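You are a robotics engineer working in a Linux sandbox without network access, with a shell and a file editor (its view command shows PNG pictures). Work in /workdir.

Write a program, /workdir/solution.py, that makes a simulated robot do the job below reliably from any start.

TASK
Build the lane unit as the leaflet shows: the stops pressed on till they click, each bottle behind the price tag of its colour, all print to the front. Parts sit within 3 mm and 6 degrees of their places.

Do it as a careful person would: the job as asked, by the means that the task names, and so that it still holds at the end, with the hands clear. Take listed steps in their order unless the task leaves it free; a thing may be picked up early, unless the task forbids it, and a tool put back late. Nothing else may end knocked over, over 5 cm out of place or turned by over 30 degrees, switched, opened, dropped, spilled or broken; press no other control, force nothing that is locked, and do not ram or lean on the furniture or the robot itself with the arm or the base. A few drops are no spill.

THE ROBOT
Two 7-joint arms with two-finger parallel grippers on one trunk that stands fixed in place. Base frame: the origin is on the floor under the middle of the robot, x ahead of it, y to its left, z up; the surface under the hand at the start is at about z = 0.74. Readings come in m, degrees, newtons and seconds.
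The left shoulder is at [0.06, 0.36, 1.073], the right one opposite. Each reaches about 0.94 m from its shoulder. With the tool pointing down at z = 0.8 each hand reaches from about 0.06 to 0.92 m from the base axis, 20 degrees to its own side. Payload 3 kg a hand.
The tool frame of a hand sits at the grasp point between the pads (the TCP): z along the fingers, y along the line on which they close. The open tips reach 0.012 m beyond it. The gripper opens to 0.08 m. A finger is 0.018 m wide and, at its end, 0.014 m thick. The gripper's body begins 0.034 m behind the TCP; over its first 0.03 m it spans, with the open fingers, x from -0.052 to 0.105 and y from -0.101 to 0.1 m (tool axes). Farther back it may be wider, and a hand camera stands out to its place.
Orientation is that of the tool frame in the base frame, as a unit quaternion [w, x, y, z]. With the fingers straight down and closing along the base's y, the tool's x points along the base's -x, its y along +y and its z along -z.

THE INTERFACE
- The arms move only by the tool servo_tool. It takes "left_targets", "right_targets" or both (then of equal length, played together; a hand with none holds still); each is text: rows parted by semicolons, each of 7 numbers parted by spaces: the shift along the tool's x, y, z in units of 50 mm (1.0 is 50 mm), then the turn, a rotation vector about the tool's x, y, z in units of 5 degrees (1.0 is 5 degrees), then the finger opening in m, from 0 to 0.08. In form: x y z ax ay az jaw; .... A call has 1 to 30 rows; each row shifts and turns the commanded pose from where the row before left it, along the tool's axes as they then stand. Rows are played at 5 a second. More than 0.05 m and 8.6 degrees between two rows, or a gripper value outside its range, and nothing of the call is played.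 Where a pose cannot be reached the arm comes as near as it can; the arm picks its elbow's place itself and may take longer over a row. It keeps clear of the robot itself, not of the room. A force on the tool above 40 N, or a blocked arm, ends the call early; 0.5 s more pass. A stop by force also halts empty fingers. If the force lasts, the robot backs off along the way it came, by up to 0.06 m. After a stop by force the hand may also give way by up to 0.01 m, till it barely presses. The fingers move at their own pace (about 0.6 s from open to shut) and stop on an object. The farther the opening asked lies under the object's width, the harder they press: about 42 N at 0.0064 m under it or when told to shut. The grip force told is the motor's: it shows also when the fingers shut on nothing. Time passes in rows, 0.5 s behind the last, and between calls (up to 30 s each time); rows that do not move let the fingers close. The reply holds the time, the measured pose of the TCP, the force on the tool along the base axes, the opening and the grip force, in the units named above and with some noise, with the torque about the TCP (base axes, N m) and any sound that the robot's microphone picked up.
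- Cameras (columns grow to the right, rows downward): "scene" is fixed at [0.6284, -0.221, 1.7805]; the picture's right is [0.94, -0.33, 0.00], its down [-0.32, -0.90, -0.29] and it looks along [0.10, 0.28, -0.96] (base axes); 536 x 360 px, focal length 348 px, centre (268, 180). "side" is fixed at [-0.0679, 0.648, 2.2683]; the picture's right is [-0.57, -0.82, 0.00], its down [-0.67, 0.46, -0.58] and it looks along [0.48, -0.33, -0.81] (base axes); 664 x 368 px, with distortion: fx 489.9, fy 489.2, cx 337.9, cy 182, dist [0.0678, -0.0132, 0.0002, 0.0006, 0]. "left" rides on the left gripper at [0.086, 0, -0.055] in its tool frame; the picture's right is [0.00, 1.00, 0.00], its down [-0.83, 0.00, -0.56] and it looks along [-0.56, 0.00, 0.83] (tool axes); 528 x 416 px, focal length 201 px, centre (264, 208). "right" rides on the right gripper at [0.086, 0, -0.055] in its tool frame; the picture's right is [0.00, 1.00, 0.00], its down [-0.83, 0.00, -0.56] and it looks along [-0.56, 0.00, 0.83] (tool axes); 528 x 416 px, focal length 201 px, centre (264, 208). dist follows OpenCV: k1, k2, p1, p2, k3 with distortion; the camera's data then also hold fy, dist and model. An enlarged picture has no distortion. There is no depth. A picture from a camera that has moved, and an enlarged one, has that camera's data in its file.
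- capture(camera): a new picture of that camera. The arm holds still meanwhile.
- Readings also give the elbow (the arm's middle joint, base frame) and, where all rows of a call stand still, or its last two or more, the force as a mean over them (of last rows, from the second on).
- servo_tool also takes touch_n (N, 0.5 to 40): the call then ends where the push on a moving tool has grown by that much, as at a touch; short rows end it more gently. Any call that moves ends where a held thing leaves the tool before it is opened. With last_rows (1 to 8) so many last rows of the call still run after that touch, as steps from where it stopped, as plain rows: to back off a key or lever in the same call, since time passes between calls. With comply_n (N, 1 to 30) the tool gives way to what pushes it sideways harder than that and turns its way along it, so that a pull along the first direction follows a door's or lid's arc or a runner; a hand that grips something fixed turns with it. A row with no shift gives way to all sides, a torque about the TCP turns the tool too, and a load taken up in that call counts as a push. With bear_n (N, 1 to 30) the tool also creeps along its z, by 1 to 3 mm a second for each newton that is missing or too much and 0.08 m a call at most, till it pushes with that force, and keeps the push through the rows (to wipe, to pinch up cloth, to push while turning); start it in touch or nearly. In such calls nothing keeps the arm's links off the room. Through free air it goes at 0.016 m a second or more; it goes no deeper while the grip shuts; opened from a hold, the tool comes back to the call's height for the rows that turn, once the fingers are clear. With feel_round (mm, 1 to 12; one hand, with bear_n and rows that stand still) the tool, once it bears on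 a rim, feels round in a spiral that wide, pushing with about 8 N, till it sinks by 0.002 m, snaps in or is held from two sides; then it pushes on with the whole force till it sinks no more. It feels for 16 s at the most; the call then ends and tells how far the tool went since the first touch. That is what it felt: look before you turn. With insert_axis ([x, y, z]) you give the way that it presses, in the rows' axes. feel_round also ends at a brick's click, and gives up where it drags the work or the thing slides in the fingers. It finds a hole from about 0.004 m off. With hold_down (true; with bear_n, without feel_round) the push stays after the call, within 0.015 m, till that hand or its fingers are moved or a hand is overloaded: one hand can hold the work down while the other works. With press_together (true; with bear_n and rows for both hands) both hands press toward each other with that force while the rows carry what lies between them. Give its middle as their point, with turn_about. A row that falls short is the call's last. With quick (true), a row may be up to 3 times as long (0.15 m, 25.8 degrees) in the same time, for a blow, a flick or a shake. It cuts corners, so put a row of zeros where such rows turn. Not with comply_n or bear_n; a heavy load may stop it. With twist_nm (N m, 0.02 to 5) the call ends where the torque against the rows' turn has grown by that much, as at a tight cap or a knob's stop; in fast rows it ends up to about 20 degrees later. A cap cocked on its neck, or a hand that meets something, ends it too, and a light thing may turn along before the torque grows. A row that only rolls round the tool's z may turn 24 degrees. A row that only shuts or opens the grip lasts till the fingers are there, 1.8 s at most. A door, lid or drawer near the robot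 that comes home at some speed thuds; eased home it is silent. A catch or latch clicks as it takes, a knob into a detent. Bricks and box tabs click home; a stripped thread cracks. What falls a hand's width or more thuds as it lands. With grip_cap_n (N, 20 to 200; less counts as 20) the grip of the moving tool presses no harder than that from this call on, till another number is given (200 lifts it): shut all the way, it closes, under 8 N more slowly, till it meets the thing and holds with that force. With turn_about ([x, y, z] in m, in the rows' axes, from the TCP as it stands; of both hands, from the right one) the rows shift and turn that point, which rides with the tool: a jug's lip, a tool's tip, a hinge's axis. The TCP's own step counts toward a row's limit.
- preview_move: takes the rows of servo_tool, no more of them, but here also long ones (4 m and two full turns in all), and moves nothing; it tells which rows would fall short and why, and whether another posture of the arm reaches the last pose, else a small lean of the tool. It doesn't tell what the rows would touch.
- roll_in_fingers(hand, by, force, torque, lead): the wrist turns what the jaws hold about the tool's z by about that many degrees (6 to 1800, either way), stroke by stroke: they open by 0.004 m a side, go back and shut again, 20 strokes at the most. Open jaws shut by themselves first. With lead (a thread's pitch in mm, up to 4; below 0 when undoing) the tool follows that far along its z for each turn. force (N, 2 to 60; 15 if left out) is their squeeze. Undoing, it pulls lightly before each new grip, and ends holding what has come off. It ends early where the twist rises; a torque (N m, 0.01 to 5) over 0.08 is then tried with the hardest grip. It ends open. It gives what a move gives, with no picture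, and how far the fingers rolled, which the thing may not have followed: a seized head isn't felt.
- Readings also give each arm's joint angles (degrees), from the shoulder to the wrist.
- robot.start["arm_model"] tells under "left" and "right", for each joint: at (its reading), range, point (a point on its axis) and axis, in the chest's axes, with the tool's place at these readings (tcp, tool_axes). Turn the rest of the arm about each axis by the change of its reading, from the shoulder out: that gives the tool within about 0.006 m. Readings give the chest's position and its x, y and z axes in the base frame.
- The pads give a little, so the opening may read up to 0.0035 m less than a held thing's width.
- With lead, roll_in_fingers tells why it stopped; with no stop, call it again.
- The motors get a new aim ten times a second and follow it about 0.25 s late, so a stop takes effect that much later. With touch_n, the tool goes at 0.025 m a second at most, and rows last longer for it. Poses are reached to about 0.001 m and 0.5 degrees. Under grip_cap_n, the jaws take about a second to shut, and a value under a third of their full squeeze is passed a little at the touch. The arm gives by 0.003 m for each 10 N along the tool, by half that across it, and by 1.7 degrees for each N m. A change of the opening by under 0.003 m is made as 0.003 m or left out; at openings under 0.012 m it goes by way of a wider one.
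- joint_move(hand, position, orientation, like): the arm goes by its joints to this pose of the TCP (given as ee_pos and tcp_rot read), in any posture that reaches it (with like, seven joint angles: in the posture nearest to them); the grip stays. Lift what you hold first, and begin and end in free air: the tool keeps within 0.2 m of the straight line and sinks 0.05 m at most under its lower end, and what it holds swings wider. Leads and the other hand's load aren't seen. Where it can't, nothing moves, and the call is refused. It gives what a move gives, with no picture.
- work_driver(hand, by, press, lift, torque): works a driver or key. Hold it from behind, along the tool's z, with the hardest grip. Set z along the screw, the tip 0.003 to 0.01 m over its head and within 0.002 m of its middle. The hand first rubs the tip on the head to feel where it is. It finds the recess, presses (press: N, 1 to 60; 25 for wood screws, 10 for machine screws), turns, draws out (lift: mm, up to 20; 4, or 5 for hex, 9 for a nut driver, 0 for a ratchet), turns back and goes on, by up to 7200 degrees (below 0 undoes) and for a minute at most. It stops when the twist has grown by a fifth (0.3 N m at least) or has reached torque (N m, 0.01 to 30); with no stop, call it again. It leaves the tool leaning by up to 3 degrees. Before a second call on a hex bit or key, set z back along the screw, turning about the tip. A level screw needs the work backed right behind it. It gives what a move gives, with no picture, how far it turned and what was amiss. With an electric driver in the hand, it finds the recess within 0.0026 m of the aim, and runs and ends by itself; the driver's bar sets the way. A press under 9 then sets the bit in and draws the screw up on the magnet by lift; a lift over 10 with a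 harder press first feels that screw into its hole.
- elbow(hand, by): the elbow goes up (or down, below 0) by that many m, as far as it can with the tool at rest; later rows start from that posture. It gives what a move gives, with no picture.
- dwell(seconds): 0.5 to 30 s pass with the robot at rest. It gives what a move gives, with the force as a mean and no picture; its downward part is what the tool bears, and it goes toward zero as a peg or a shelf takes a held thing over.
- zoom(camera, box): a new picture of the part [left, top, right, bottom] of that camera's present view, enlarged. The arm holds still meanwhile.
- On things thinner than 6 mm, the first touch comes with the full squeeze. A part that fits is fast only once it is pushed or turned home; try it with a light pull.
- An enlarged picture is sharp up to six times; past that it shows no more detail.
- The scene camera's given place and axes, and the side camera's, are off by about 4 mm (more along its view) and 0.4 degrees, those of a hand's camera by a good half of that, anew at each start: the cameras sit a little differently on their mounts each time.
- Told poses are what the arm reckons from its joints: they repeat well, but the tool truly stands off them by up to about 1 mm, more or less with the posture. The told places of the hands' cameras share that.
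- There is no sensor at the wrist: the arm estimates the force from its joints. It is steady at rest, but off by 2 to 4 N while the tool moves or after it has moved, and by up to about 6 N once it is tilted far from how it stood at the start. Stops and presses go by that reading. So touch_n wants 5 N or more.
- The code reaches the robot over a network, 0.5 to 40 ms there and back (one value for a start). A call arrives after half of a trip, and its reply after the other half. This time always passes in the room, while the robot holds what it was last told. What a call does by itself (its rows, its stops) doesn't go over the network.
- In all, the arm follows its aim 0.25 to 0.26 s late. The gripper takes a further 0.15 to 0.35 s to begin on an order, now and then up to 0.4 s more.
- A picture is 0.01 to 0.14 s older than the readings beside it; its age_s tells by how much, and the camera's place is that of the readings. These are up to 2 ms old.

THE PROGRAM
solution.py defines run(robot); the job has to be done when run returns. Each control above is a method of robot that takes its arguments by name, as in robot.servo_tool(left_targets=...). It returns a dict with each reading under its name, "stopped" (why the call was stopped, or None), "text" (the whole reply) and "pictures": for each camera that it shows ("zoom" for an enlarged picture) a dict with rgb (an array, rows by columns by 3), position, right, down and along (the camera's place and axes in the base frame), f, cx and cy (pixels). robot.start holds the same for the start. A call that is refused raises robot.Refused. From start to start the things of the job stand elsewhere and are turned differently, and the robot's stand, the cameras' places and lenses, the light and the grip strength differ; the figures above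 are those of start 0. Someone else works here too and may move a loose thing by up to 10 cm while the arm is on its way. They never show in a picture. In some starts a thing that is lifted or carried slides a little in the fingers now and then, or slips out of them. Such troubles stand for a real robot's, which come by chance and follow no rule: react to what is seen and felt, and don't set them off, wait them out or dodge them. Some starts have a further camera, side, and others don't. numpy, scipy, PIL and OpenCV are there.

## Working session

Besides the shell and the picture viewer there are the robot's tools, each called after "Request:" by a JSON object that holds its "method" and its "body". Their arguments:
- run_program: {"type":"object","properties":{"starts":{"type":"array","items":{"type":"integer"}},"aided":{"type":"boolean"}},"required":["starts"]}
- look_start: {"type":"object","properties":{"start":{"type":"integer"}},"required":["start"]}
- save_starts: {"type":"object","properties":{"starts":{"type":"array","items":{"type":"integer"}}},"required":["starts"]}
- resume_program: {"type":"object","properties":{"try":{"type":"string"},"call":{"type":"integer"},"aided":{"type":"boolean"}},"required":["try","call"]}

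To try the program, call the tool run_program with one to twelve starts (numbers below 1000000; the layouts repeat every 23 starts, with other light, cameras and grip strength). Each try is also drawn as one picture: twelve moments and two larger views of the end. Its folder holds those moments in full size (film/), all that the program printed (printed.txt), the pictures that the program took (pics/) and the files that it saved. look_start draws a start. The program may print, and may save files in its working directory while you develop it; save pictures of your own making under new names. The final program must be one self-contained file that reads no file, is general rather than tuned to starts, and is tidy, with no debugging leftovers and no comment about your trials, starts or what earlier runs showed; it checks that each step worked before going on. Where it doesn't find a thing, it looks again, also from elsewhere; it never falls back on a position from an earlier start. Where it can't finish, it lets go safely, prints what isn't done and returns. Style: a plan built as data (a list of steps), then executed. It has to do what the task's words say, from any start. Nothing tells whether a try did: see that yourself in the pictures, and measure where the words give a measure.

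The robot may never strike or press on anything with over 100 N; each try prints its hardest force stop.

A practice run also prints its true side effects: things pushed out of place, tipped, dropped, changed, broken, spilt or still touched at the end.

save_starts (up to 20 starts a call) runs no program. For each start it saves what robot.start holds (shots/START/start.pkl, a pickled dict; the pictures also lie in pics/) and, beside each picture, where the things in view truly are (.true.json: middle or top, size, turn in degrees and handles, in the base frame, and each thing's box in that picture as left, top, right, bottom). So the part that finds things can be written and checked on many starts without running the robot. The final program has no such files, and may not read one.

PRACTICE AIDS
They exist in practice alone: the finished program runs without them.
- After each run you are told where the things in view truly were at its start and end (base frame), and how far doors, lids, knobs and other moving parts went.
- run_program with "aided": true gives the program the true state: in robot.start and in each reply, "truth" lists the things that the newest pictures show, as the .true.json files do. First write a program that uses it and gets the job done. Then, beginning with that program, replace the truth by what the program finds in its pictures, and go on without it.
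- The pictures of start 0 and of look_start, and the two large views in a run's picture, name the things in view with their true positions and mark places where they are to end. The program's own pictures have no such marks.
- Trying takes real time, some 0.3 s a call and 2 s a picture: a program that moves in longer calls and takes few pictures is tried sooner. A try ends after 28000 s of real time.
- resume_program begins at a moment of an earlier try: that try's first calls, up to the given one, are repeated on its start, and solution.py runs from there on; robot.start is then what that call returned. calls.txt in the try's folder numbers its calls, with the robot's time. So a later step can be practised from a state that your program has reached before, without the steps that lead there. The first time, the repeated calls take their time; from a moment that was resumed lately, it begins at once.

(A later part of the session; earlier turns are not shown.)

```bash
cd /workdir; cat src/d_scene.py src/e_arm.py
```

```text
# ---------------------------------------------------------------- what stands where

def on_table(shape, pose, height=0.0):
    return raised(pose, TABLE + height - apply(pose, shape.corners)[:, 2].min())


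def laid_flat(shape, pose):
    """The nearest pose in which a shape stands or lies on the table."""
    return on_table(shape, levelled(pose @ shift(shape.middle)) @ shift(-shape.middle))


def near_places(place):
    """A part's place, and how it may stand there if it is not quite home."""
    faults = [np.eye(4), shift(5 * Z), shift(10 * Z), *(turn(axis, 3.5) for axis in (X, -X, Y, -Y))]
    return [place @ fault for fault in faults]


def in_place(part, place, lean=3.5):
    if part.pose is None or np.any(np.abs(apply(part.pose - place, part.shape.middle)) > (4, 3, 3)):
        return False
    fault = rotvec(inv(place) @ part.pose)
    return np.hypot(*fault[:2]) < (1.5 if part.kind is BOARD else lean) and abs(fault[2]) < 5


def freedom_of(thing, slack):
    """A resting thing may only slide and spin, and an upright bottle may not lean; any other may move every way."""
    rise = 0.02 if thing.resting else slack
    lean = 0.02 if thing.kind is BOTTLE and thing.pose[2, 2] > 0.9999 else rise
    return Freedom(thing, shift(thing.middle), (slack, slack, rise, lean, lean, slack))


class Scene:
    """The things on the table, as the pictures have shown them."""

    def __init__(self):
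        self.base, self.leaflet = Thing(BASE, "slate"), Thing(LEAFLET, "white")
        self.parts = [Thing(BOARD, "teal"), Thing(FENCE, "pale blue"),
                      *(Thing(kind, colour) for kind in (BOTTLE, TAG) for colour in ("orange", "yellow", "green")),
                      *(Thing(STOP, "black") for _ in LANES), *(Thing(DIVIDER, "white") for _ in SLOTS)]
        self.racks = {}
        self.top = np.array([[np.inf, np.inf], [-np.inf, -np.inf]])      # the table's front right and back left corner

    def known(self, *but):
        for part in self.parts:
            if part.seat is not None:
                part.pose = None if self.base.pose is None else self.base.pose @ part.seat
        things = (self.base, self.leaflet, *self.racks.values(), *self.parts)
        return [thing for thing in things if thing.pose is not None and thing not in but]

    def obstacles(self, *but):
        return bodies(self.known(*but))

    def note_racks(self):
        self.racks |= {part: Thing(part.kind.holder, "table", part.pose) for part in self.parts if part.sunk}

    def find_top(self, picture):
        """Adds what a picture shows of the table top to its extent."""
        spots = grid(900, 10) + [300, 0, TABLE]
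        bare = picture.shows(spots) & (picture.sample(picture.mask("table"), spots) > 0.5)
        side = round(np.sqrt(len(spots)))
        bare = cv2.morphologyEx(bare.reshape(side, side).astype(np.uint8), cv2.MORPH_OPEN, np.ones((3, 3), np.uint8))
        patches = cv2.connectedComponents(bare)[1].ravel()
        if patches.any():
            largest = spots[patches == 1 + np.bincount(patches)[1:].argmax(), :2]
            self.top = np.array([np.minimum(self.top[0], largest.min(0)), np.maximum(self.top[1], largest.max(0))])

    def margin(self, points):
        """How far these places lie from the edge of the table."""
        return np.minimum(points[..., :2] - self.top[0], self.top[1] - points[..., :2]).min(axis=-1)

    def find_leaflet(self, pictures):
        behind = self.base.pose[:3, 3] + 230 * X
        poses = [shift(behind + y * Y) @ turn(Z, yaw) for y, yaw in product((-200, 0, 200), range(-36, 37, 4))]
        score, pose = search(pictures, self.leaflet, poses, grid(144, 12), self.known(self.leaflet), 9)[0]
        if score > 100:
            self.leaflet.pose = pose
            fit([freedom_of(self.leaflet, 10)], pictures, self.known(), (12, 8, 5), rough=True)

    def seeds(self, thing, pictures, others):
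        """Places on the table where a patch of the right colour and size is unaccounted for."""
        sides = np.sort(thing.shape.high - thing.shape.low)
        found = []
        for picture in pictures:
            for pixel, area in zip(*picture.blobs(thing, others)):
                where = picture.at_height(pixel, TABLE + min(thing.shape.middle[2], 75))
                area = area * picture.grain(where) ** 2
                if 0.4 * min(sides[0], 26) * sides[1] < area < 4 * sides[1] * sides[2] and self.margin(where) > 0:
                    found.append((area, where))
        return [where for _, where in sorted(found, key=lambda item: -item[0])[:6]]

    def standing(self, thing, pictures, others):
        """Likely poses of a thing that rests as it comes."""
        shape, trials = thing.shape, []
        reach = 12 + shape.extent / 4
        step = max(2.5, reach / 8)
        for where, rest in product(self.seeds(thing, pictures, others), (np.eye(4), *thing.kind.rests)):
            poses = [on_table(shape, shift(where) @ turn(Z, yaw) @ rest @ shift(-shape.middle),
                              RACK_FLOOR if thing.sunk else 0) for yaw in range(-90, 270, 10)]
            trials += search(pictures, thing, poses, grid(reach, step), others, 0.5 * step)
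        return distinct((pose for _, pose in sorted(trials, key=lambda trial: -trial[0])), 6)

    def fallen(self, thing, pictures, others):
        """Likely poses, in any attitude, of a part around the place where it was lost."""
        gains = [picture.evidence(thing, others) for picture in pictures]
        ground = grid(300, 6) + [*thing.was[:2, 3], TABLE]
        spots = ground[self.margin(ground) > 0, None] + np.outer(np.arange(2, 50 + thing.shape.extent / 2, 6), Z)
        votes = sum(picture.sample(gain, spots) for picture, gain in zip(pictures, gains))
        if votes.max() < 0.5:
            return []
        return distinct(tumble(pictures, gains, thing.kind, spots[votes > 0.7 * votes.max()]), 6)

    def judge(self, thing, pictures, pose, rough):
        """Fits a thing from this pose on; gives the merit of the result, and that pose."""
        thing.pose = pose
        others = self.known(thing)
        if rough:
            fit([freedom_of(thing, 10)], pictures, others, (6, 4, 2.5), rough=True)
        fit([freedom_of(thing, 3)], pictures, others, (2.5, 2.0, 1.2, 0.8))
        matched, length = support(pictures, thing, self.known(thing))
        gap = min(clearance(thing.shape, thing.pose, self.obstacles(thing)), thing.corners[:, 2].min() - TABLE)
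        doubt = 0.35 - 0.05 * (thing.resting + (not rough)) + 0.03 * max(abs(gap) - 2, 0) * (not thing.sunk)
        return (matched - doubt * length if length > 2.5 * thing.shape.extent else -np.inf), thing.pose

    def share(self, thing, pictures):
        """How much of a thing's visible contour the pictures bear out."""
        matched, length = support(pictures, thing, self.known(thing))
        return matched / max(length, 1)

    def find(self, thing, pictures, hints=()):
        """Looks for a thing at the hints and all over the pictures; tells how well they bear out the best place."""
        before, thing.pose, rack = thing.pose, None, self.racks.get(thing)
        thing.sunk = thing.kind.rack if rack is None and thing.was is None else 0.0
        others = self.known(thing)
        guesses = self.standing(thing, pictures, others)
        if thing.was is not None and thing.kind.grips:
            guesses += [thing.was, *self.fallen(thing, pictures, others)]
        trials = [self.judge(thing, pictures, pose, True) for pose in guesses]
        hints = [pose for pose in (*hints, before, rack and rack.pose) if pose is not None]
        hints += [laid_flat(thing.shape, pose) for _, pose in trials if not thing.sunk]
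        trials += [self.judge(thing, pictures, pose, False) for pose in hints]
        merit, thing.pose = max(trials, key=lambda trial: trial[0], default=(0, None))
        if merit <= 0:
            thing.pose = None
            thing.lose()
            return 0.0
        if before is None or angle(before, thing.pose) > 30:
            thing.faced = False
        self.face(thing, pictures, next(pose for pose in (before, thing.was, np.eye(4)) if pose is not None))
        share, flat = self.share(thing, pictures), laid_flat(thing.shape, thing.pose)
        if (not thing.sunk and angle(thing.pose, flat) < 15 and distance(thing.pose, flat) < 8
                and clearance(thing.shape, flat, self.obstacles(thing)) > 4):
            thing.pose = flat
        return share

    def glance(self, thing, pictures):
        """A thing in view that is not about where it was counts as lost."""
        before = thing.pose
        gone = self.judge(thing, pictures, before, False)[0] > -np.inf and self.share(thing, pictures) < 0.25
        thing.pose = before
        if gone:
            thing.lose()

    def check(self, thing, pictures):
        """Corrects the pose of a thing in view; one that shows badly counts as lost."""
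        before = thing.pose
        merit, thing.pose = max((self.judge(thing, pictures, before, rough) for rough in (False, True)),
                                key=lambda trial: trial[0])
        if merit == -np.inf:
            thing.pose = before
        elif self.share(thing, pictures) < 0.45:
            thing.pose = before
            thing.lose()
        else:
            self.face(thing, pictures, before)
            self.note_racks()

    def face(self, thing, pictures, like):
        """Tells by its print and cap which way round a part is; in doubt, it is like this pose."""
        kind, others = thing.kind, self.known(thing)
        points, normals = kind.shape.skin
        spots, outward, agreement = apply(thing.pose, points), normals @ thing.pose[:3, :3].T, 0.0
        for picture in pictures:
            facing = np.sum(outward * unit(picture.eye - spots), axis=1)
            seen = picture.shows(spots, others) & (facing > 0.2) & (points[:, 2] > thing.sunk)
            agreement += (picture.sample(picture.mask(thing.colour), spots) - 0.8) * facing * seen
        turns = [turn_about(kind.shape.middle, 180 * axis) for axis in (0 * Z, *kind.twins)
                 if axis[2] or not axis.any() or thing.was is not None]
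        scores = np.array([agreement @ kind.plain(turned) for turned in turns])
        likely = [thing.pose @ turned for turned, score in zip(turns, scores) if score > scores.max() - 4]
        thing.pose = min(likely, key=lambda pose: angle(pose, like))
        thing.faced |= len(likely) == 1 or not any(kind.label)

    def register(self, pictures):
        """Fits the base with its parts to the pictures, and the second camera to the first; gives these freedoms."""
        base, cameras, trials = self.base, [picture.pose for picture in pictures], []
        riders = [part for part in self.parts if part.seat is not None and part.kind is not BOTTLE]
        expected = on_table(base.shape, levelled(base.pose))
        for offset in sorted(grid(5, 5), key=np.linalg.norm):
            base.pose = shift(offset) @ expected
            freedoms = [Freedom(base, shift(base.middle), (2, 2, 0.7, 0.1, 0.1, 1), riders)]
            for picture, picture.pose, slack in zip(pictures, cameras, (0.1, 1.0)):
                freedoms.append(Freedom(picture, picture.tool, (slack, slack, slack, 0.2, 0.2, 0.2)))
            fit(freedoms, pictures, self.known(), (3.0, 2.0, 1.5, 1.0))
            matched, length = sum(edge_support(pictures, thing, self.known(thing)) for thing in (base, *riders))
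            trials.append((matched / max(length, 300) - 0.08 * offset.any(), freedoms))
            if trials[0][0] > 0.52:
                break
        share, freedoms = max(trials, key=lambda trial: trial[0])
        for freedom in freedoms:
            freedom.move(freedom.change * (share > 0.4))
        return freedoms if share > 0.4 else None

    def in_hand(self, thing, pictures, freedoms=()):
        """Fits a held part, which may have slid between the pads."""
        tool, expected, others = pictures[0].tool, thing.pose, self.known(thing)
        pivots = [tool @ turn(Y, pivot) @ inv(tool) @ expected for pivot in range(-30, 31, 5)]
        slid = search(pictures, thing, pivots, grid(20, 2, tool[:3, 0], tool[:3, 2]), others)
        guesses, trials = [slid[0][1], slid[1][1], *(raised(expected, -drop) for drop in (0, 7, 13, 20))], []
        for thing.pose, bonus in ((expected, 0.08), *((guess, 0.0) for guess in guesses)):
            if not bonus:
                fit([Freedom(thing, tool, thing.kind.play)], pictures, others, (4, 2.5), rough=True)
            fit([Freedom(thing, tool, thing.kind.play)], pictures, others, (2.5, 1.5, 1.0))
            matched, length = support(pictures, thing, others)
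            trials.append((matched - (0.3 - bonus) * length, thing.pose))
        thing.pose = max(trials, key=lambda trial: trial[0])[1]
        self.face(thing, pictures, expected)
        fit([*freedoms, Freedom(thing, tool, thing.kind.play)], pictures, self.known(), (1.0, 0.7, 0.6))

    def sits(self, part, pictures):
        """Tells whether a part that was built in is in its place; one that stands high or leans is loose again."""
        seat, place, trials = part.seat, self.base.pose @ part.seat, []
        if support(pictures, part, self.known(part))[1] < 2.5 * part.shape.extent:
            return True
        part.seat = None
        for rank, pose in enumerate(near_places(place)):
            self.judge(part, pictures, pose, False)
            trials.append((self.share(part, pictures) - 0.12 * bool(rank), part.pose))
        share, part.pose = max(trials, key=lambda trial: trial[0])
        self.face(part, pictures, place)
        if share < 0.36:
            part.pose = part.was = place
            if self.find(part, pictures) and distance(part.pose, place) > 6:
                part.pose = place
                part.lose()
        if in_place(part, place):
            part.seat = seat
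        return part.seat is not None


# ---------------------------------------------------------------- one arm and its camera

DOWN = turn(Y, 180)
MOUNT = shift(86, 0, -55) @ turn(Y, -34.22) @ turn(Z, 90)
WRIST, WRIST_OFFSET, UPPER_ARM, FOREARM, REACH = 207.0, 88.0, 327.0, 393.0, 715.0


class Trouble(Exception):
    """A step did not go as planned."""


class Blocked(Trouble):
    """A hand cannot get where it should."""


class Arm:
    def __init__(self, robot, name):
        self.robot, self.name, self.side = robot, name, 1 if name == "left" else -1
        model = robot.start["arm_model"][name]
        self.shoulder = 1000 * (np.array(robot.start["chest position"]) + model["point"][0])
        self.twists, self.easy_joints = np.add(model["range"][-1], (12, -12)), list(model["at"])
        self.load, self.grip, self.width = None, None, 0.0      # the held part, its pose in the tool frame, its width
        self.clicked = self.fell_short = False
        self.read(robot.start)
        self.jaw = round(self.opening)
        self.told_mount = inv(self.pose) @ camera_pose(robot.start["pictures"][name])
        self.told_mount[:3, :3] = MOUNT[:3, :3]
        self.mount, self.table_tone, self.other = MOUNT, None, None
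        self.aside = shift(600, self.side * 450, 1030) @ DOWN

    def read(self, reply):
        w, x, y, z = reply[f"{self.name}_tcp_rot"]
        self.pose = shift(1000 * np.array(reply[f"{self.name}_ee_pos"]))
        self.pose[:3, :3] = Rotation.from_quat([x, y, z, w]).as_matrix()
        self.opening, self.joints = 1000 * reply[f"{self.name}_opening"], reply[f"{self.name}_joint angles"]
        self.clicked |= any(sound in reply.get("text", "").partition("heard:")[2] for sound in ("snap", "click"))

    def call(self, control, **arguments):
        """Works a control and takes note of what both hands report."""
        reply = control(**arguments)
        self.read(reply)
        self.other.read(reply)
        for arm in (self, self.other):
            if arm.load:
                arm.load.pose = arm.pose @ arm.grip
                if arm.opening < 0.4 * arm.width or "left the tool" in (reply["stopped"] or ""):
                    arm.load.lose()
                    arm.load = None
                    raise Trouble("the part slipped out of the fingers")
        return reply

    @property
    def hand(self):
        return hand_shape(round(self.opening)), self.pose

    @property
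    def height(self):
        """Of the hand's lowest point over the table."""
        return apply(self.pose, self.hand[0].corners)[:, 2].min() - TABLE

    def at(self, pose):
        return distance(self.pose, pose) < 2 and angle(self.pose, pose) < 1

    @property
    def wound(self):
        """Whether the first and third joints have turned far against each other, toward their ends."""
        return max(abs(self.joints[0]), abs(self.joints[2])) > 80

    def swing(self, goal):
        """Goes to a pose by the joints, into an easy posture."""
        with suppress(self.robot.Refused):
            self.call(self.robot.joint_move, hand=self.name, position=list(goal[:3, 3] / 1000), like=self.easy_joints,
                      orientation=list(np.roll(Rotation.from_matrix(goal[:3, :3]).as_quat(), 1)))

    def wrist(self, poses):
        """Where the wrist is at these tool poses."""
        axis, inward = poses[..., :3, 2], self.shoulder - poses[..., :3, 3]
        return poses[..., :3, 3] - WRIST * axis + WRIST_OFFSET * unit(np.cross(np.cross(axis, inward), axis))

    def stretch(self, poses):
        return np.linalg.norm(self.wrist(poses) - self.shoulder, axis=-1)

    def wrist_angles(self, poses):
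        """The last three joints' angles at these tool poses, with the elbow up."""
        ahead, stretch = unit(self.wrist(poses) - self.shoulder), self.stretch(poses)[..., None]
        dip = np.arccos(np.clip((FOREARM ** 2 + stretch ** 2 - UPPER_ARM ** 2) / (2 * FOREARM * stretch), -1, 1))
        aside = unit(np.cross(Z, ahead))
        forearm = np.cos(dip) * ahead + np.sin(dip) * np.cross(aside, ahead)
        along_x, along_y, along_z = np.einsum("...ji,...j->i...", poses[..., :3, :3], -forearm)
        roll = np.arctan2(*(np.sum(poses[..., :3, 2] * way, axis=-1) for way in (aside, np.cross(aside, forearm))))
        twist = self.side * np.degrees(np.arctan2(along_y, along_x)) - self.twists.mean()
        return np.degrees(roll), np.degrees(np.arccos(-along_z)), (twist + 180) % 360 - 180 + self.twists.mean()

    def strain(self, poses):
        """A price for holding the tool so; infinite where the arm cannot."""
        (roll, bend, twist), stretch = self.wrist_angles(poses), self.stretch(poses)
        lean = np.degrees(np.arccos(np.clip(-poses[..., 2, 2], -1, 1)))
        price = (np.maximum(stretch - 660, 0) / 12) ** 2 + 3 * np.maximum(stretch - 710, 0) + (lean / 25) ** 2
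        price += (np.maximum(np.abs(roll) - 70, 0) / 20) ** 2 + (np.maximum(25 - bend, 0) / 9) ** 2 + (twist / 70) ** 2
        possible = (stretch < REACH) & (stretch > 280) & (twist > self.twists[0]) & (twist < self.twists[1])
        return np.where(possible & (lean < 110), price, np.inf)

    @staticmethod
    def rows(path, step, swing=8.0):
        poses = [path[0], *along(path, step, swing)]
        return np.array([[*T[:3, 3], *rotvec(T)] for T in inv(poses[:-1]) @ poses[1:]])

    def targets(self, rows):
        lines = (" ".join(f"{v:.5f}" for v in (*row[:3] / 50, *row[3:] / 5, self.jaw / 1000)) for row in rows)
        return {f"{self.name}_targets": ";".join(lines)}

    def can_follow(self, path):
        rows = self.rows([self.pose, *path[:-1:len(path) // 12 + 1], path[-1]], 300, 60)
        return "fall short" not in self.robot.preview_move(**self.targets(rows))["text"]

    def play(self, rows, **options):
        """Plays rows of shifts and turns; gives the reason if they were cut short."""
        for first in range(0, len(rows), 30):
            reply = self.call(self.robot.servo_tool, **self.targets(rows[first:first + 30]), **options)
            self.fell_short = "out of reach" in reply["text"]
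            if reply["stopped"] or self.fell_short and first + 30 < len(rows):
                return reply["stopped"] or "it fell short"
        return None

    def follow(self, path, step=40.0):
        stopped = self.play(self.rows([self.pose, *path], step))
        if stopped or distance(self.pose, path[-1]) > 15:
            raise Blocked(f"the {self.name} arm did not get there: {stopped or 'it fell short'}")

    def settle(self, goal, tolerance, error=None, tries=6, gain=0.6):
        """Corrects the tool's pose till the error is within the tolerance."""
        for _ in range(tries):
            if (error() if error else distance(self.pose, goal) + angle(self.pose, goal)) < tolerance:
                return
            self.follow([between(self.pose, goal, gain)], 15)

    def feel(self, goal, force, step=5.0):
        """Moves toward a pose till the tool meets this force; tells whether it did."""
        ahead = unit((goal - self.pose)[:3, 3])
        if self.play(self.rows([self.pose, goal], step), touch_n=force):
            return True
        held_up = (goal - self.pose)[:3, 3] @ ahead > 2.5 and not self.fell_short
        if held_up:
            self.play(self.rows([goal, self.pose], 15))
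        return held_up

    def press(self, force):
        """Pushes straight down with this force and eases off."""
        self.feel(raised(self.pose, -0.9 * force), force, 2.5)

    def set_jaw(self, opening):
        self.jaw = round(float(np.clip(opening, 0, 80)))
        self.play(np.zeros((1, 6)))

    def release(self, opening):
        self.load = None
        self.set_jaw(opening)

    def rest(self, seconds=0.5):
        self.call(self.robot.dwell, seconds=seconds)

    def snap(self, box=None):
        if box is None:
            return self.robot.capture(camera=self.name)["pictures"][self.name]
        return self.robot.zoom(camera=self.name, box=[int(v) for v in box])["pictures"]["zoom"]

    def calibrate(self):
        """Finds from the open fingers how the camera sits on the hand; tells whether that worked."""
        picture = Picture(self.snap((132, 180, 396, 388)), MOUNT)
        if calibrate(picture, self.opening) < 0.6:
            return False
        self.mount = picture.pose
        return True

    def look(self, points=None):
        """A picture from the hand, enlarged to hold just these points."""
        box, view = None, self.robot.start["pictures"][self.name]
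        if points is not None:
            whole = Picture(view, self.pose @ self.mount)
            uv = np.clip(whole.pixels(points), 0, whole.size)
            size = whole.size * np.clip(1.1 * np.max(np.ptp(uv, axis=0) / whole.size), 1 / 6, 1)
            corner = np.clip((uv.min(0) + uv.max(0) - size) / 2, 0, whole.size - size)
            box = (*corner, *corner + size)
        data = self.snap(box)
        self.pose = camera_pose(data) @ inv(self.told_mount)
        picture = Picture(data, self.pose @ self.mount, [self.hand, self.other.hand], self.table_tone)
        picture.tool = self.pose
        return picture


def viewing(target, azimuth, elevation, reach):
    """The tool pose from which its camera sees a point clear of the fingers; azimuth 0 looks ahead."""
    eye = target - reach * apply(turn(Z, azimuth) @ turn(Y, elevation), X)
    return shift(eye) @ turn(Z, azimuth) @ turn(Y, elevation - 65) @ DOWN @ shift(-MOUNT[:3, 3])
```

```bash
cd /workdir; cat src/f_plan.py
```

```text
# ---------------------------------------------------------------- grasps and ways

DETOUR, HANDOVER = 25.0, 45.0        # prices of taking a part anew from the table, or from the other hand


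@dataclass(eq=False)
class Grasp:
    pose: np.ndarray         # of the tool, in the part's frame
    width: float
    price: float = 0.0
    shallow: bool = False    # only the finger tips reach the part


@lru_cache(maxsize=None)
def grasps_of(kind):
    found = []
    for grip in kind.grips:
        leans = range(-180, 180, 15) if grip.spare else range(-120, 121, 5)
        for (rank, point), lean, flip in product(enumerate(grip.points), leans, (0, 180)):
            pose = shift(point) @ turn(grip.axis, lean) @ turn(np.cross(Y, grip.axis), 90) @ turn(Z, flip) @ DOWN
            pose = pose @ shift(0, 0, -grip.depth)
            if clearance(hand_shape(grip.width + 6), pose, [(kind.shape, np.eye(4))], 3) > 2.5:
                found.append(Grasp(pose, grip.width, 0.6 * rank + 10 * grip.spare + grip.depth, grip.depth > 8))
    return found


def approach(tool):
    """The side from which the fingers come to a grasp: from above, if the pads allow it."""
    across = tool[:3, 1]
    return unit(Z - across[2] * across) if abs(across[2]) < 0.7 else -tool[:3, 2]


@dataclass(eq=False)
class Stand:
    """A part's pose where it is taken or let go."""
    pose: np.ndarray
    spare: tuple = (16,)     # by how much the jaws may be wider than the part there; the best first
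    price: float = 0.0
    askew: float = 0.0       # of the pads against the part, about its y
    rooms: dict = field(default_factory=dict)

    def tool(self, grasp_poses):
        tools = self.pose @ grasp_poses
        tools[..., :3, :3] = turn(self.pose[:3, 1], self.askew)[:3, :3] @ tools[..., :3, :3]
        return tools


@dataclass(eq=False)
class Move:
    price: float
    arm: Arm
    grasp: Grasp
    start: Stand             # None for a part that is held already
    end: Stand
    final: bool = False      # whether the end is the part's place on the base
    passed: Grasp = None     # with which the other hand takes the part over at the end

    def __lt__(self, other):
        return self.price < other.price


def gap(shape, pose, obstacles, limit=20.0):
    return clearance(shape, pose, obstacles, min(limit, apply(pose, shape.corners)[:, 2].min() - TABLE))


def hands_part(kind, first, second, least):
    """Whether each of two hands can come to its grasp of a part, and leave it, while the other holds on."""
    for (moving, still), back in product(((first, second), (second, first)), (0, 20, 45)):
        hand, pose = hand_shape(moving.width + 14), moving.pose @ shift(0, 0, -back)
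        if (clearance(hand, pose, [(hand_shape(still.width), still.pose)], least) < least
                or (back or moving is second) and clearance(hand, pose, [(kind.shape, np.eye(4))], 3) < 2):
            return False
    return True


class Planner:
    def __init__(self, scene, arms):
        self.scene, self.arms = scene, arms
        self.spurned = []        # parts, arms and grasps that have not worked together
        self.random = np.random.default_rng(0)

    def room(self, thing, stand, grasp):
        """A price for the tightness of a grasp and of the way to it, and the jaws' opening for it."""
        if grasp not in stand.rooms:
            others, tool, best = self.scene.known(thing), stand.tool(grasp.pose), (np.inf, 0)
            fixed, loose = (bodies(other for other in others if other.loose == wanted) for wanted in (False, True))
            poses = [shift(back * approach(tool)) @ tool for back in (0, 12, 30, 60)]
            shut = clearance(hand_shape(grasp.width), tool, fixed, 6)
            for rank, spare in enumerate(stand.spare):
                opening, least = round(max(grasp.width + spare, 12)), shut
                for pose, (obstacles, doubt) in product(poses, ((fixed, 0), (loose, 3))):
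                    if least > 1.2:
                        least = min(least, clearance(hand_shape(opening), pose, obstacles, least + doubt) - doubt)
                if least > 1.2 and all(clearance(hand_shape(opening), pose, [(thing.shape, stand.pose)], 1) > 0
                                       for pose in poses[1:]):
                    best = min(best, (rank + 0.4 * (6 - least) ** 2, opening))
                if least > 5 or least < -8:
                    break
            stand.rooms[grasp] = best
        return stand.rooms[grasp]

    def grounded(self, arm, tools):
        """At which tool poses the hand or wrist would touch the table; in front of it they may be under its top."""
        corners = hand_shape(40).corners @ tools[:, :3, :3].mT + tools[:, None, :3, 3]
        lowest = np.minimum(corners[..., 2].min(axis=1), arm.wrist(tools)[:, 2] - 80)
        return (lowest < TABLE + 1.2) & (corners[..., 0].max(axis=1) > self.scene.top[0, 0] - 14)

    def moves(self, thing, ends, starts=(None,), arms=None, grasps=None, once=True):
        """The ways to take a part from one of the starts to one of the ends with one grasp; the cheapest first."""
        grasps = grasps or grasps_of(thing.kind)
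        poses, queue, used = np.array([g.pose for g in grasps]), [], set()
        for arm, start, end in product(arms or self.arms, starts, ends):
            prices = np.array([g.price for g in grasps])
            for failed in (grasp.pose for *pair, grasp in self.spurned if pair == [thing, arm]):
                prices += 25 * np.exp(-4 * np.sum((poses - failed)[:, :3, :3] ** 2, axis=(1, 2)))
            for stand in filter(None, (start, end)):
                tools = stand.tool(poses)
                prices += stand.price + (arm.strain(tools) + arm.strain(raised(tools, 40))) / 2
                prices += max(0, -arm.side * stand.pose[1, 3]) / 25
                prices[self.grounded(arm, tools)] = np.inf
            queue += [(Move(prices[k], arm, grasps[k], start, end), False) for k in np.flatnonzero(prices < np.inf)]
        heapq.heapify(queue)
        while queue:
            move, priced = heapq.heappop(queue)
            if once and (move.arm, move.grasp) in used:
                continue
            if priced:
                used.add((move.arm, move.grasp))
                yield move
                continue
            for stand in sorted(filter(None, (move.start, move.end)), key=lambda stand: -len(stand.rooms)):
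                move.price += self.room(thing, stand, move.grasp)[0] if move.price < np.inf else 0
            if move.price < np.inf:
                heapq.heappush(queue, (move, True))

    def source(self, thing):
        """Where a part's next move begins.

        The jaws may set a plate upright that leans in a slot, and may meet the board askew, as its rack is far off.
        """
        for arm in self.arms:
            if arm.load is thing:
                return dict(arms=[arm], grasps=[Grasp(inv(arm.grip), arm.width)])
        starts, upright = [Stand(thing.pose, (20, 12, 7))], levelled(thing.pose)
        if thing.kind.rack and upright[2, 2] > 0.9 and 1.5 < angle(thing.pose, upright) < 9:
            starts[0].price = 15
            for price, pivot in ((0, 0 * Z), (8, thing.shape.middle)):
                pose = levelled(thing.pose @ shift(pivot)) @ shift(-pivot)
                sway = 2 * np.linalg.norm(apply(pose - thing.pose, thing.shape.corners), axis=1).max()
                starts.append(Stand(pose, (sway + 14, sway + 4), price))
        elif thing.kind is BOARD:
            starts += [Stand(thing.pose, (20,), 1.5 * abs(slant), slant) for slant in (-4, -2, 2, 4)]
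        return dict(starts=starts)

    def direct(self, thing, goal, source=None):
        move = next(self.moves(thing, [goal], **(source or self.source(thing))), None)
        if move:
            move.final = True
        return move

    def clear_places(self, thing, rest=np.eye(4)):
        """For clear places on the table near the robot, the poses that a part could take there in this attitude."""
        others, shape = self.scene.obstacles(thing), thing.shape
        spots = grid(400, 40) + [620, 0, TABLE]
        prices = np.linalg.norm(spots - thing.middle, axis=1) + 2 * np.abs(spots[:, 0] - 620)
        for spot in spots[np.argsort(prices)[:150]]:
            poses = [on_table(shape, shift(spot) @ turn(Z, yaw) @ rest @ shift(-shape.middle))
                     for yaw in range(-180, 180, 20)]
            poses = [pose for pose in poses if self.scene.margin(apply(pose, shape.corners)).min() > 35
                     and clearance(shape, pose, others, 26) > 25]
            if poses:
                yield poses

    def by_table(self, thing, goal, source, bound):
        """The cheapest move that stands a part on the table so that a new grasp takes it to the goal."""
        best, tips = None, (0, -8, -15) if thing.kind is STOP and thing.pose[2, 2] < 0.9 else (0,)
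        for count, poses in enumerate(islice(self.clear_places(thing), 8)):
            for pose in poses if count < 2 or bound == np.inf else ():
                stands = [Stand(pose @ turn_about(thing.shape.low[0] * X, tip * Y), price=-tip / 4) for tip in tips]
                move = next(self.moves(thing, stands, **source), None)
                if move and move.price + DETOUR < bound:
                    onward = self.direct(thing, goal, dict(starts=[Stand(pose, (20, 12))]))
                    move.price += DETOUR + (onward.price if onward else np.inf)
                    if move.price < bound:
                        best, bound = move, move.price
        return best

    def by_hand(self, thing, ends, source, bound=np.inf, keep=None):
        """The cheapest move that passes a part to the other hand for one of the ends, with a later grasp kept free."""
        best, pairs = None, []
        for arm in source.get("arms", self.arms):
            gives = list(islice(self.moves(thing, [None], **source | dict(arms=[arm])), 30))
            takes = self.moves(thing, ends, arms=[arm.other], grasps=grasps_of(thing.kind)[::3]) if gives else ()
            takes = (take for take in takes if not keep or hands_part(thing.kind, take.grasp, keep, 12))
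            pairs += product(gives, islice(takes, 80))
        for give, take in sorted(pairs, key=lambda pair: pair[0].price + pair[1].price)[:2000]:
            price = give.price + take.price + HANDOVER
            if price + 10 < bound and hands_part(thing.kind, give.grasp, take.grasp, 7):
                strain, pose = self.meeting(thing, give, take)
                if price + strain < bound:
                    bound = price + strain
                    best = Move(bound, give.arm, give.grasp, give.start, Stand(pose), passed=take.grasp)
        return best

    def meeting(self, thing, give, take):
        """A price, and the part's pose in the air where two hands can both hold it."""
        spins = self.random.normal(size=(2000, 4))
        spins[:200, :2] = 0
        poses = np.tile(np.eye(4), (len(spins), 1, 1))
        poses[:, :3, :3] = Rotation.from_quat(spins).as_matrix()
        poses[:, :3, 3] = self.random.uniform([610, -100, TABLE + 110], [660, 100, TABLE + 230], (len(spins), 3))
        poses = poses @ shift(-thing.shape.middle)
        prices, spread = (1 - poses[:, 2, 2]) * thing.shape.extent / 5, 0.0
        for move, back in product((give, take), (0, 90)):
            tools = poses @ move.grasp.pose @ shift(0, 0, -back)
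            prices += move.arm.strain(tools) / 2
            spread += move.arm.side * move.arm.wrist(tools)[:, 1] / 2
        prices += np.maximum(380 - spread, 0) / 15
        obstacles = self.scene.obstacles(thing)
        for k in np.argsort(prices)[:12]:
            held = [(hand_shape(move.grasp.width), poses[k] @ move.grasp.pose) for move in (give, take)]
            if spread[k] > 200 and all(gap(*body, obstacles, 40) > 35 for body in [(thing.shape, poses[k]), *held]):
                return prices[k], poses[k]
        return np.inf, None

    def anywhere(self, thing, source):
        """A move to a clear place of the table, with the part upright if that can be; the board is laid down."""
        as_held = levelled(DOWN @ inv(next(self.moves(thing, [None], **source)).grasp.pose))
        best = turn(X, 50) @ as_held if thing.kind is BOARD else np.eye(4)
        for rest, height in ((best, 0), (as_held, 4), (as_held, 10), (as_held, 18)):
            for poses in islice(self.clear_places(thing, shift(-rest[:3, 3]) @ rest), 8):
                move = next(self.moves(thing, [Stand(raised(pose, height)) for pose in poses], **source), None)
                if move:
                    return move
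        return None

    def brink(self, thing):
        """Where a part that is too wide for the jaws goes next on a clear run out over the table's front edge."""
        flat, others = raised(laid_flat(thing.shape, thing.pose), 1), self.scene.obstacles(thing)
        run = np.linspace(0, self.scene.top[0, 0] + 27 - thing.middle[0], 12)
        for aside in sorted(range(-600, 601, 15), key=abs):
            poses = [shift(ahead, aside, 0) @ flat for ahead in run]
            if all(clearance(thing.shape, pose, others, 12) > 8 for pose in poses):
                return shift(0 if abs(aside) > 15 else run[-1], aside, 0)[:3, 3]
        return run[-1] * X

    def drag_ends(self, thing):
        """Where a part could be drawn to, priced by what it may catch on and by how well it lies there."""
        shape, others, ends = thing.shape, self.scene.obstacles(thing), []
        aim, inset = (self.brink(thing), 22) if thing.kind is BOARD else (None, 40 + shape.extent / 2)
        ways = [apply(turn(Z, heading), 120 * X) for heading in range(0, 360, 20)]
        for way in ways if aim is None else [aim, *ways]:
            snag = 0.0
            for offset in np.outer(np.arange(1, 9) / 8, way):
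                pose, where = shift(offset) @ thing.pose, thing.middle + offset
                snag = max(snag, -clearance(shape, raised(pose, 1.5), others, 0))
                if aim is None:
                    corners = apply(raised(laid_flat(shape, pose), 25), shape.corners)
                    price = sum(70 - other.nearest(apply(inv(at), corners), 70) for other, at in others) / 8
                else:
                    price = np.linalg.norm(aim - offset) / 4
                far = min(np.linalg.norm(where + 25 * Z - arm.shoulder) for arm in self.arms)
                price += 25 * snag + max(0, far - 850) / 2 + np.linalg.norm(offset) / 30
                if np.linalg.norm(offset) > 20 and self.scene.margin(where) > inset:
                    ends.append(Stand(pose, (0,), price))
        return sorted(ends, key=lambda end: end.price)[:40]

    def drag(self, thing):
        """A move in which the finger tips bear on a part that no grasp fits, and draw it to where one does."""
        shape, up, others, touches = thing.shape, thing.pose[2, :3], self.scene.obstacles(thing), []
        (points, normals), half = shape.skin, shape.high - shape.middle
        inner = (half - np.abs(points - shape.middle) > 0.7 * np.minimum(half, 12)) | (np.abs(up) > 0.6)
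        tops = apply(thing.pose, points[(normals @ up > 0.5) & inner.all(axis=1)])
        while len(tops):
            prices = np.linalg.norm((tops - thing.middle)[:, :2], axis=1) / 8 - (tops - thing.middle)[:, 2] / 2
            top = tops[prices.argmin()]
            touches += [Grasp(inv(thing.pose) @ shift(top) @ turn(Z, yaw) @ turn(Y, lean) @ DOWN
                              @ shift(9 * np.sign(lean), 0, -12), 0, prices.min())
                        for yaw, lean in product(range(0, 360, 15), (0, -25, 25, 50))]
            tops = tops[np.linalg.norm(tops - top, axis=1) > shape.extent / (3 if thing.kind is BOARD else 6)]
        moves = self.moves(thing, self.drag_ends(thing), [Stand(thing.pose, (0,))], grasps=touches, once=False)
        for move in islice(moves, 200):
            course = along([stand.tool(move.grasp.pose) for stand in (move.start, move.end)], 10, 5)
            if all(gap(hand_shape(12), pose, others) > 2 and self.scene.margin(pose[:3, 3]) > 15 for pose in course):
                return move
        return None

    def route(self, thing, goal):
        """The next move on a part's way to its goal; where no grasp suits both ends, the part is taken anew."""
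        source = self.source(thing)
        best = self.direct(thing, goal, source)
        if best and best.price < DETOUR + 15:
            return best
        if not any(self.moves(thing, [None], **source)):
            return self.drag(thing) if "starts" in source else None
        if thing.kind is not BOARD:
            best = self.by_table(thing, goal, source, best.price if best else np.inf) or best
        best = self.by_hand(thing, [goal], source, best.price if best else np.inf) or best
        if best:
            return best
        if thing.kind is BOARD:
            last = next(self.moves(thing, [goal]), None)
            return last and self.by_hand(thing, [None], source, keep=last.grasp)
        upright = [Stand(pose) for pose in next(self.clear_places(thing), ())]
        return self.by_hand(thing, upright, source) or self.anywhere(thing, source)

    @staticmethod
    def aloft(arm, pose, height):
        """The pose at another height, drawn in as far as the arm's reach demands."""
        pose = raised(pose, height - pose[2, 3])
        poses = np.array([shift(k * unit((arm.shoulder - pose[:3, 3]) * [1, 1, 0])) @ pose for k in range(0, 200, 2)])
        return poses[np.argmax(arm.stretch(poses) < REACH)]

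    def leeway(self, arm, pose, obstacles):
        """How clear hand, wrist and load are of the obstacles, and how far the load is from the table's edge."""
        wrist = arm.wrist(pose)
        least = gap(hand_shape(max(arm.jaw, round(arm.opening))), pose, obstacles)
        least = min(least, *(shape.nearest(apply(inv(at), wrist[None]), 80) - 60 for shape, at in obstacles))
        if not arm.load:
            return np.array([least, 15])
        held = pose @ arm.grip
        return np.array([gap(arm.load.shape, held, obstacles, least + 10) - 10,
                         self.scene.margin(apply(held, arm.load.shape.middle)) - 25])

    @staticmethod
    def courses(arm, goal):
        """Groups of courses to the goal, the better first: straight or swerving, then by way of an upright tool."""
        start, across = arm.pose, unit(np.cross(Z, (goal - arm.pose)[:3, 3]))

        def upright(part):
            where = between(start, goal, part)[:3, 3]
            twist = np.interp(part, (0, 1), [arm.wrist_angles(end)[2] for end in (start, goal)])
            heading = np.degrees(np.arctan2(*(where - arm.shoulder)[1::-1]))
            return shift(where) @ turn(Z, heading + arm.side * twist) @ DOWN

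        swerves = [[shift(swerve * across) @ between(start, goal, part) for part in (0.15, 0.85)]
                   for swerve in (-70, 70, -140, 140) if arm.load and distance(start, goal) > 100]
        for group in ([[], *swerves], [[upright(0.5)]], [[shift(-90 * X) @ upright(0.5)]],
                      [[upright(part) for part in (0.1, 0.5, 0.9)]]):
            yield [[start, *along([start, *via, goal], 38, 15)] for via in group]

    def skim(self, arm, course, floor, clear):
        """A path along the course that is as low as it can be, with slopes over what is in the way."""
        heights = []
        for pose in course:
            levels = floor + np.arange(0, 300, 15)
            heights.append(next((level for level in levels if clear(self.aloft(arm, pose, level))), None))
            if heights[-1] is None:
                return None
        steps = np.abs(np.subtract.outer(*[np.arange(len(course))] * 2))
        heights = np.max(heights - 30 * np.maximum(steps - 1, 0), axis=1)
        return [*(self.aloft(arm, pose, height) for pose, height in zip(course, heights)), course[-1]]

    def hazard(self, arm, path):
        """A price for carrying the load along a path: high up, or near the table's edge."""
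        corners = [apply(pose @ arm.grip, arm.load.shape.corners) for pose in path] if arm.load else ()
        return sum((c[:, 2].min() - TABLE) * (1 + (90 / max(self.scene.margin(c.mean(0)), 20)) ** 2) for c in corners)

    def way(self, arm, goal):
        """Tool poses that lead to the goal clear of everything on the table."""
        start, obstacles = arm.pose, self.scene.obstacles(arm.load) + [arm.other.hand]
        if clearance(hand_shape(arm.jaw), goal, [arm.other.hand], 30) < (5 if arm.other.load else 30):
            raise Blocked("the other hand is in the way")
        tight = [(self.leeway(arm, end, obstacles) - 1, end) for end in (start, goal)]

        def clear(pose):
            needs = [least + [max(0, np.linalg.norm((pose - end)[:2, 3]) - 30) / 10, -5] for least, end in tight]
            return (arm.stretch(pose) < REACH + 4
                    and np.all(self.leeway(arm, pose, obstacles) >= np.min([(15, 15), *needs], axis=0)))

        low, high = sorted([start[2, 3], goal[2, 3]])
        for group, floor in product(self.courses(arm, goal), (low if arm.load else high, high + 60, high + 150)):
            paths = filter(None, (self.skim(arm, course, floor, clear) for course in group))
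            for path in sorted(paths, key=lambda path: self.hazard(arm, path)):
                if all(map(clear, along([start, *path], 15, 8))) and arm.can_follow(path):
                    return path
        raise Blocked(f"the {arm.name} hand has no clear way")

    def post(self, arm, target, tool, opening):
        """A pose from which an arm watches the other one at work on the target, well clear of it."""
        working = [(hand_shape(opening), raised(tool, height)) for height in (0, 60, 120)]
        obstacles = working + self.scene.obstacles(arm.other.load)
        best = (-np.inf, arm.aside)
        for azimuth, reach, elevation in product((55, 40, 70, 25), (380, 450, 520), (40, 30)):
            pose = viewing(target, -arm.side * azimuth, elevation, reach)
            least = gap(hand_shape(80), pose, obstacles, 70)
            if arm.strain(pose) < np.inf and least > 40:
                eye = apply(inv(tool), apply(pose, MOUNT[:3, 3]))
                hidden = hand_shape(opening).hides(eye, apply(inv(tool), target + grid(40, 20))).any(axis=1).mean()
                merit = least - abs(azimuth - 55) / 2 - reach / 10 + elevation / 2 - 60 * hidden
                best = max(best, (merit, pose), key=lambda item: item[0])
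        return best[1]

    def lookout(self, target, azimuth):
        """The free arm, and its pose, that sees a place best from this side; None if neither can."""
        obstacles, best = self.scene.obstacles(), (np.inf, None)
        for arm, elevation, reach in product(self.arms, (55, 70, 40), (280, 360, 450)):
            pose = viewing(target, azimuth, elevation, reach)
            price = arm.strain(pose) + reach / 40 + abs(elevation - 55) / 5 + max(0, -arm.side * pose[1, 3]) / 25
            if price < best[0] and not arm.load and gap(hand_shape(80), pose, obstacles, 60) > 50:
                best = (price, (arm, pose))
        return best[1]
```

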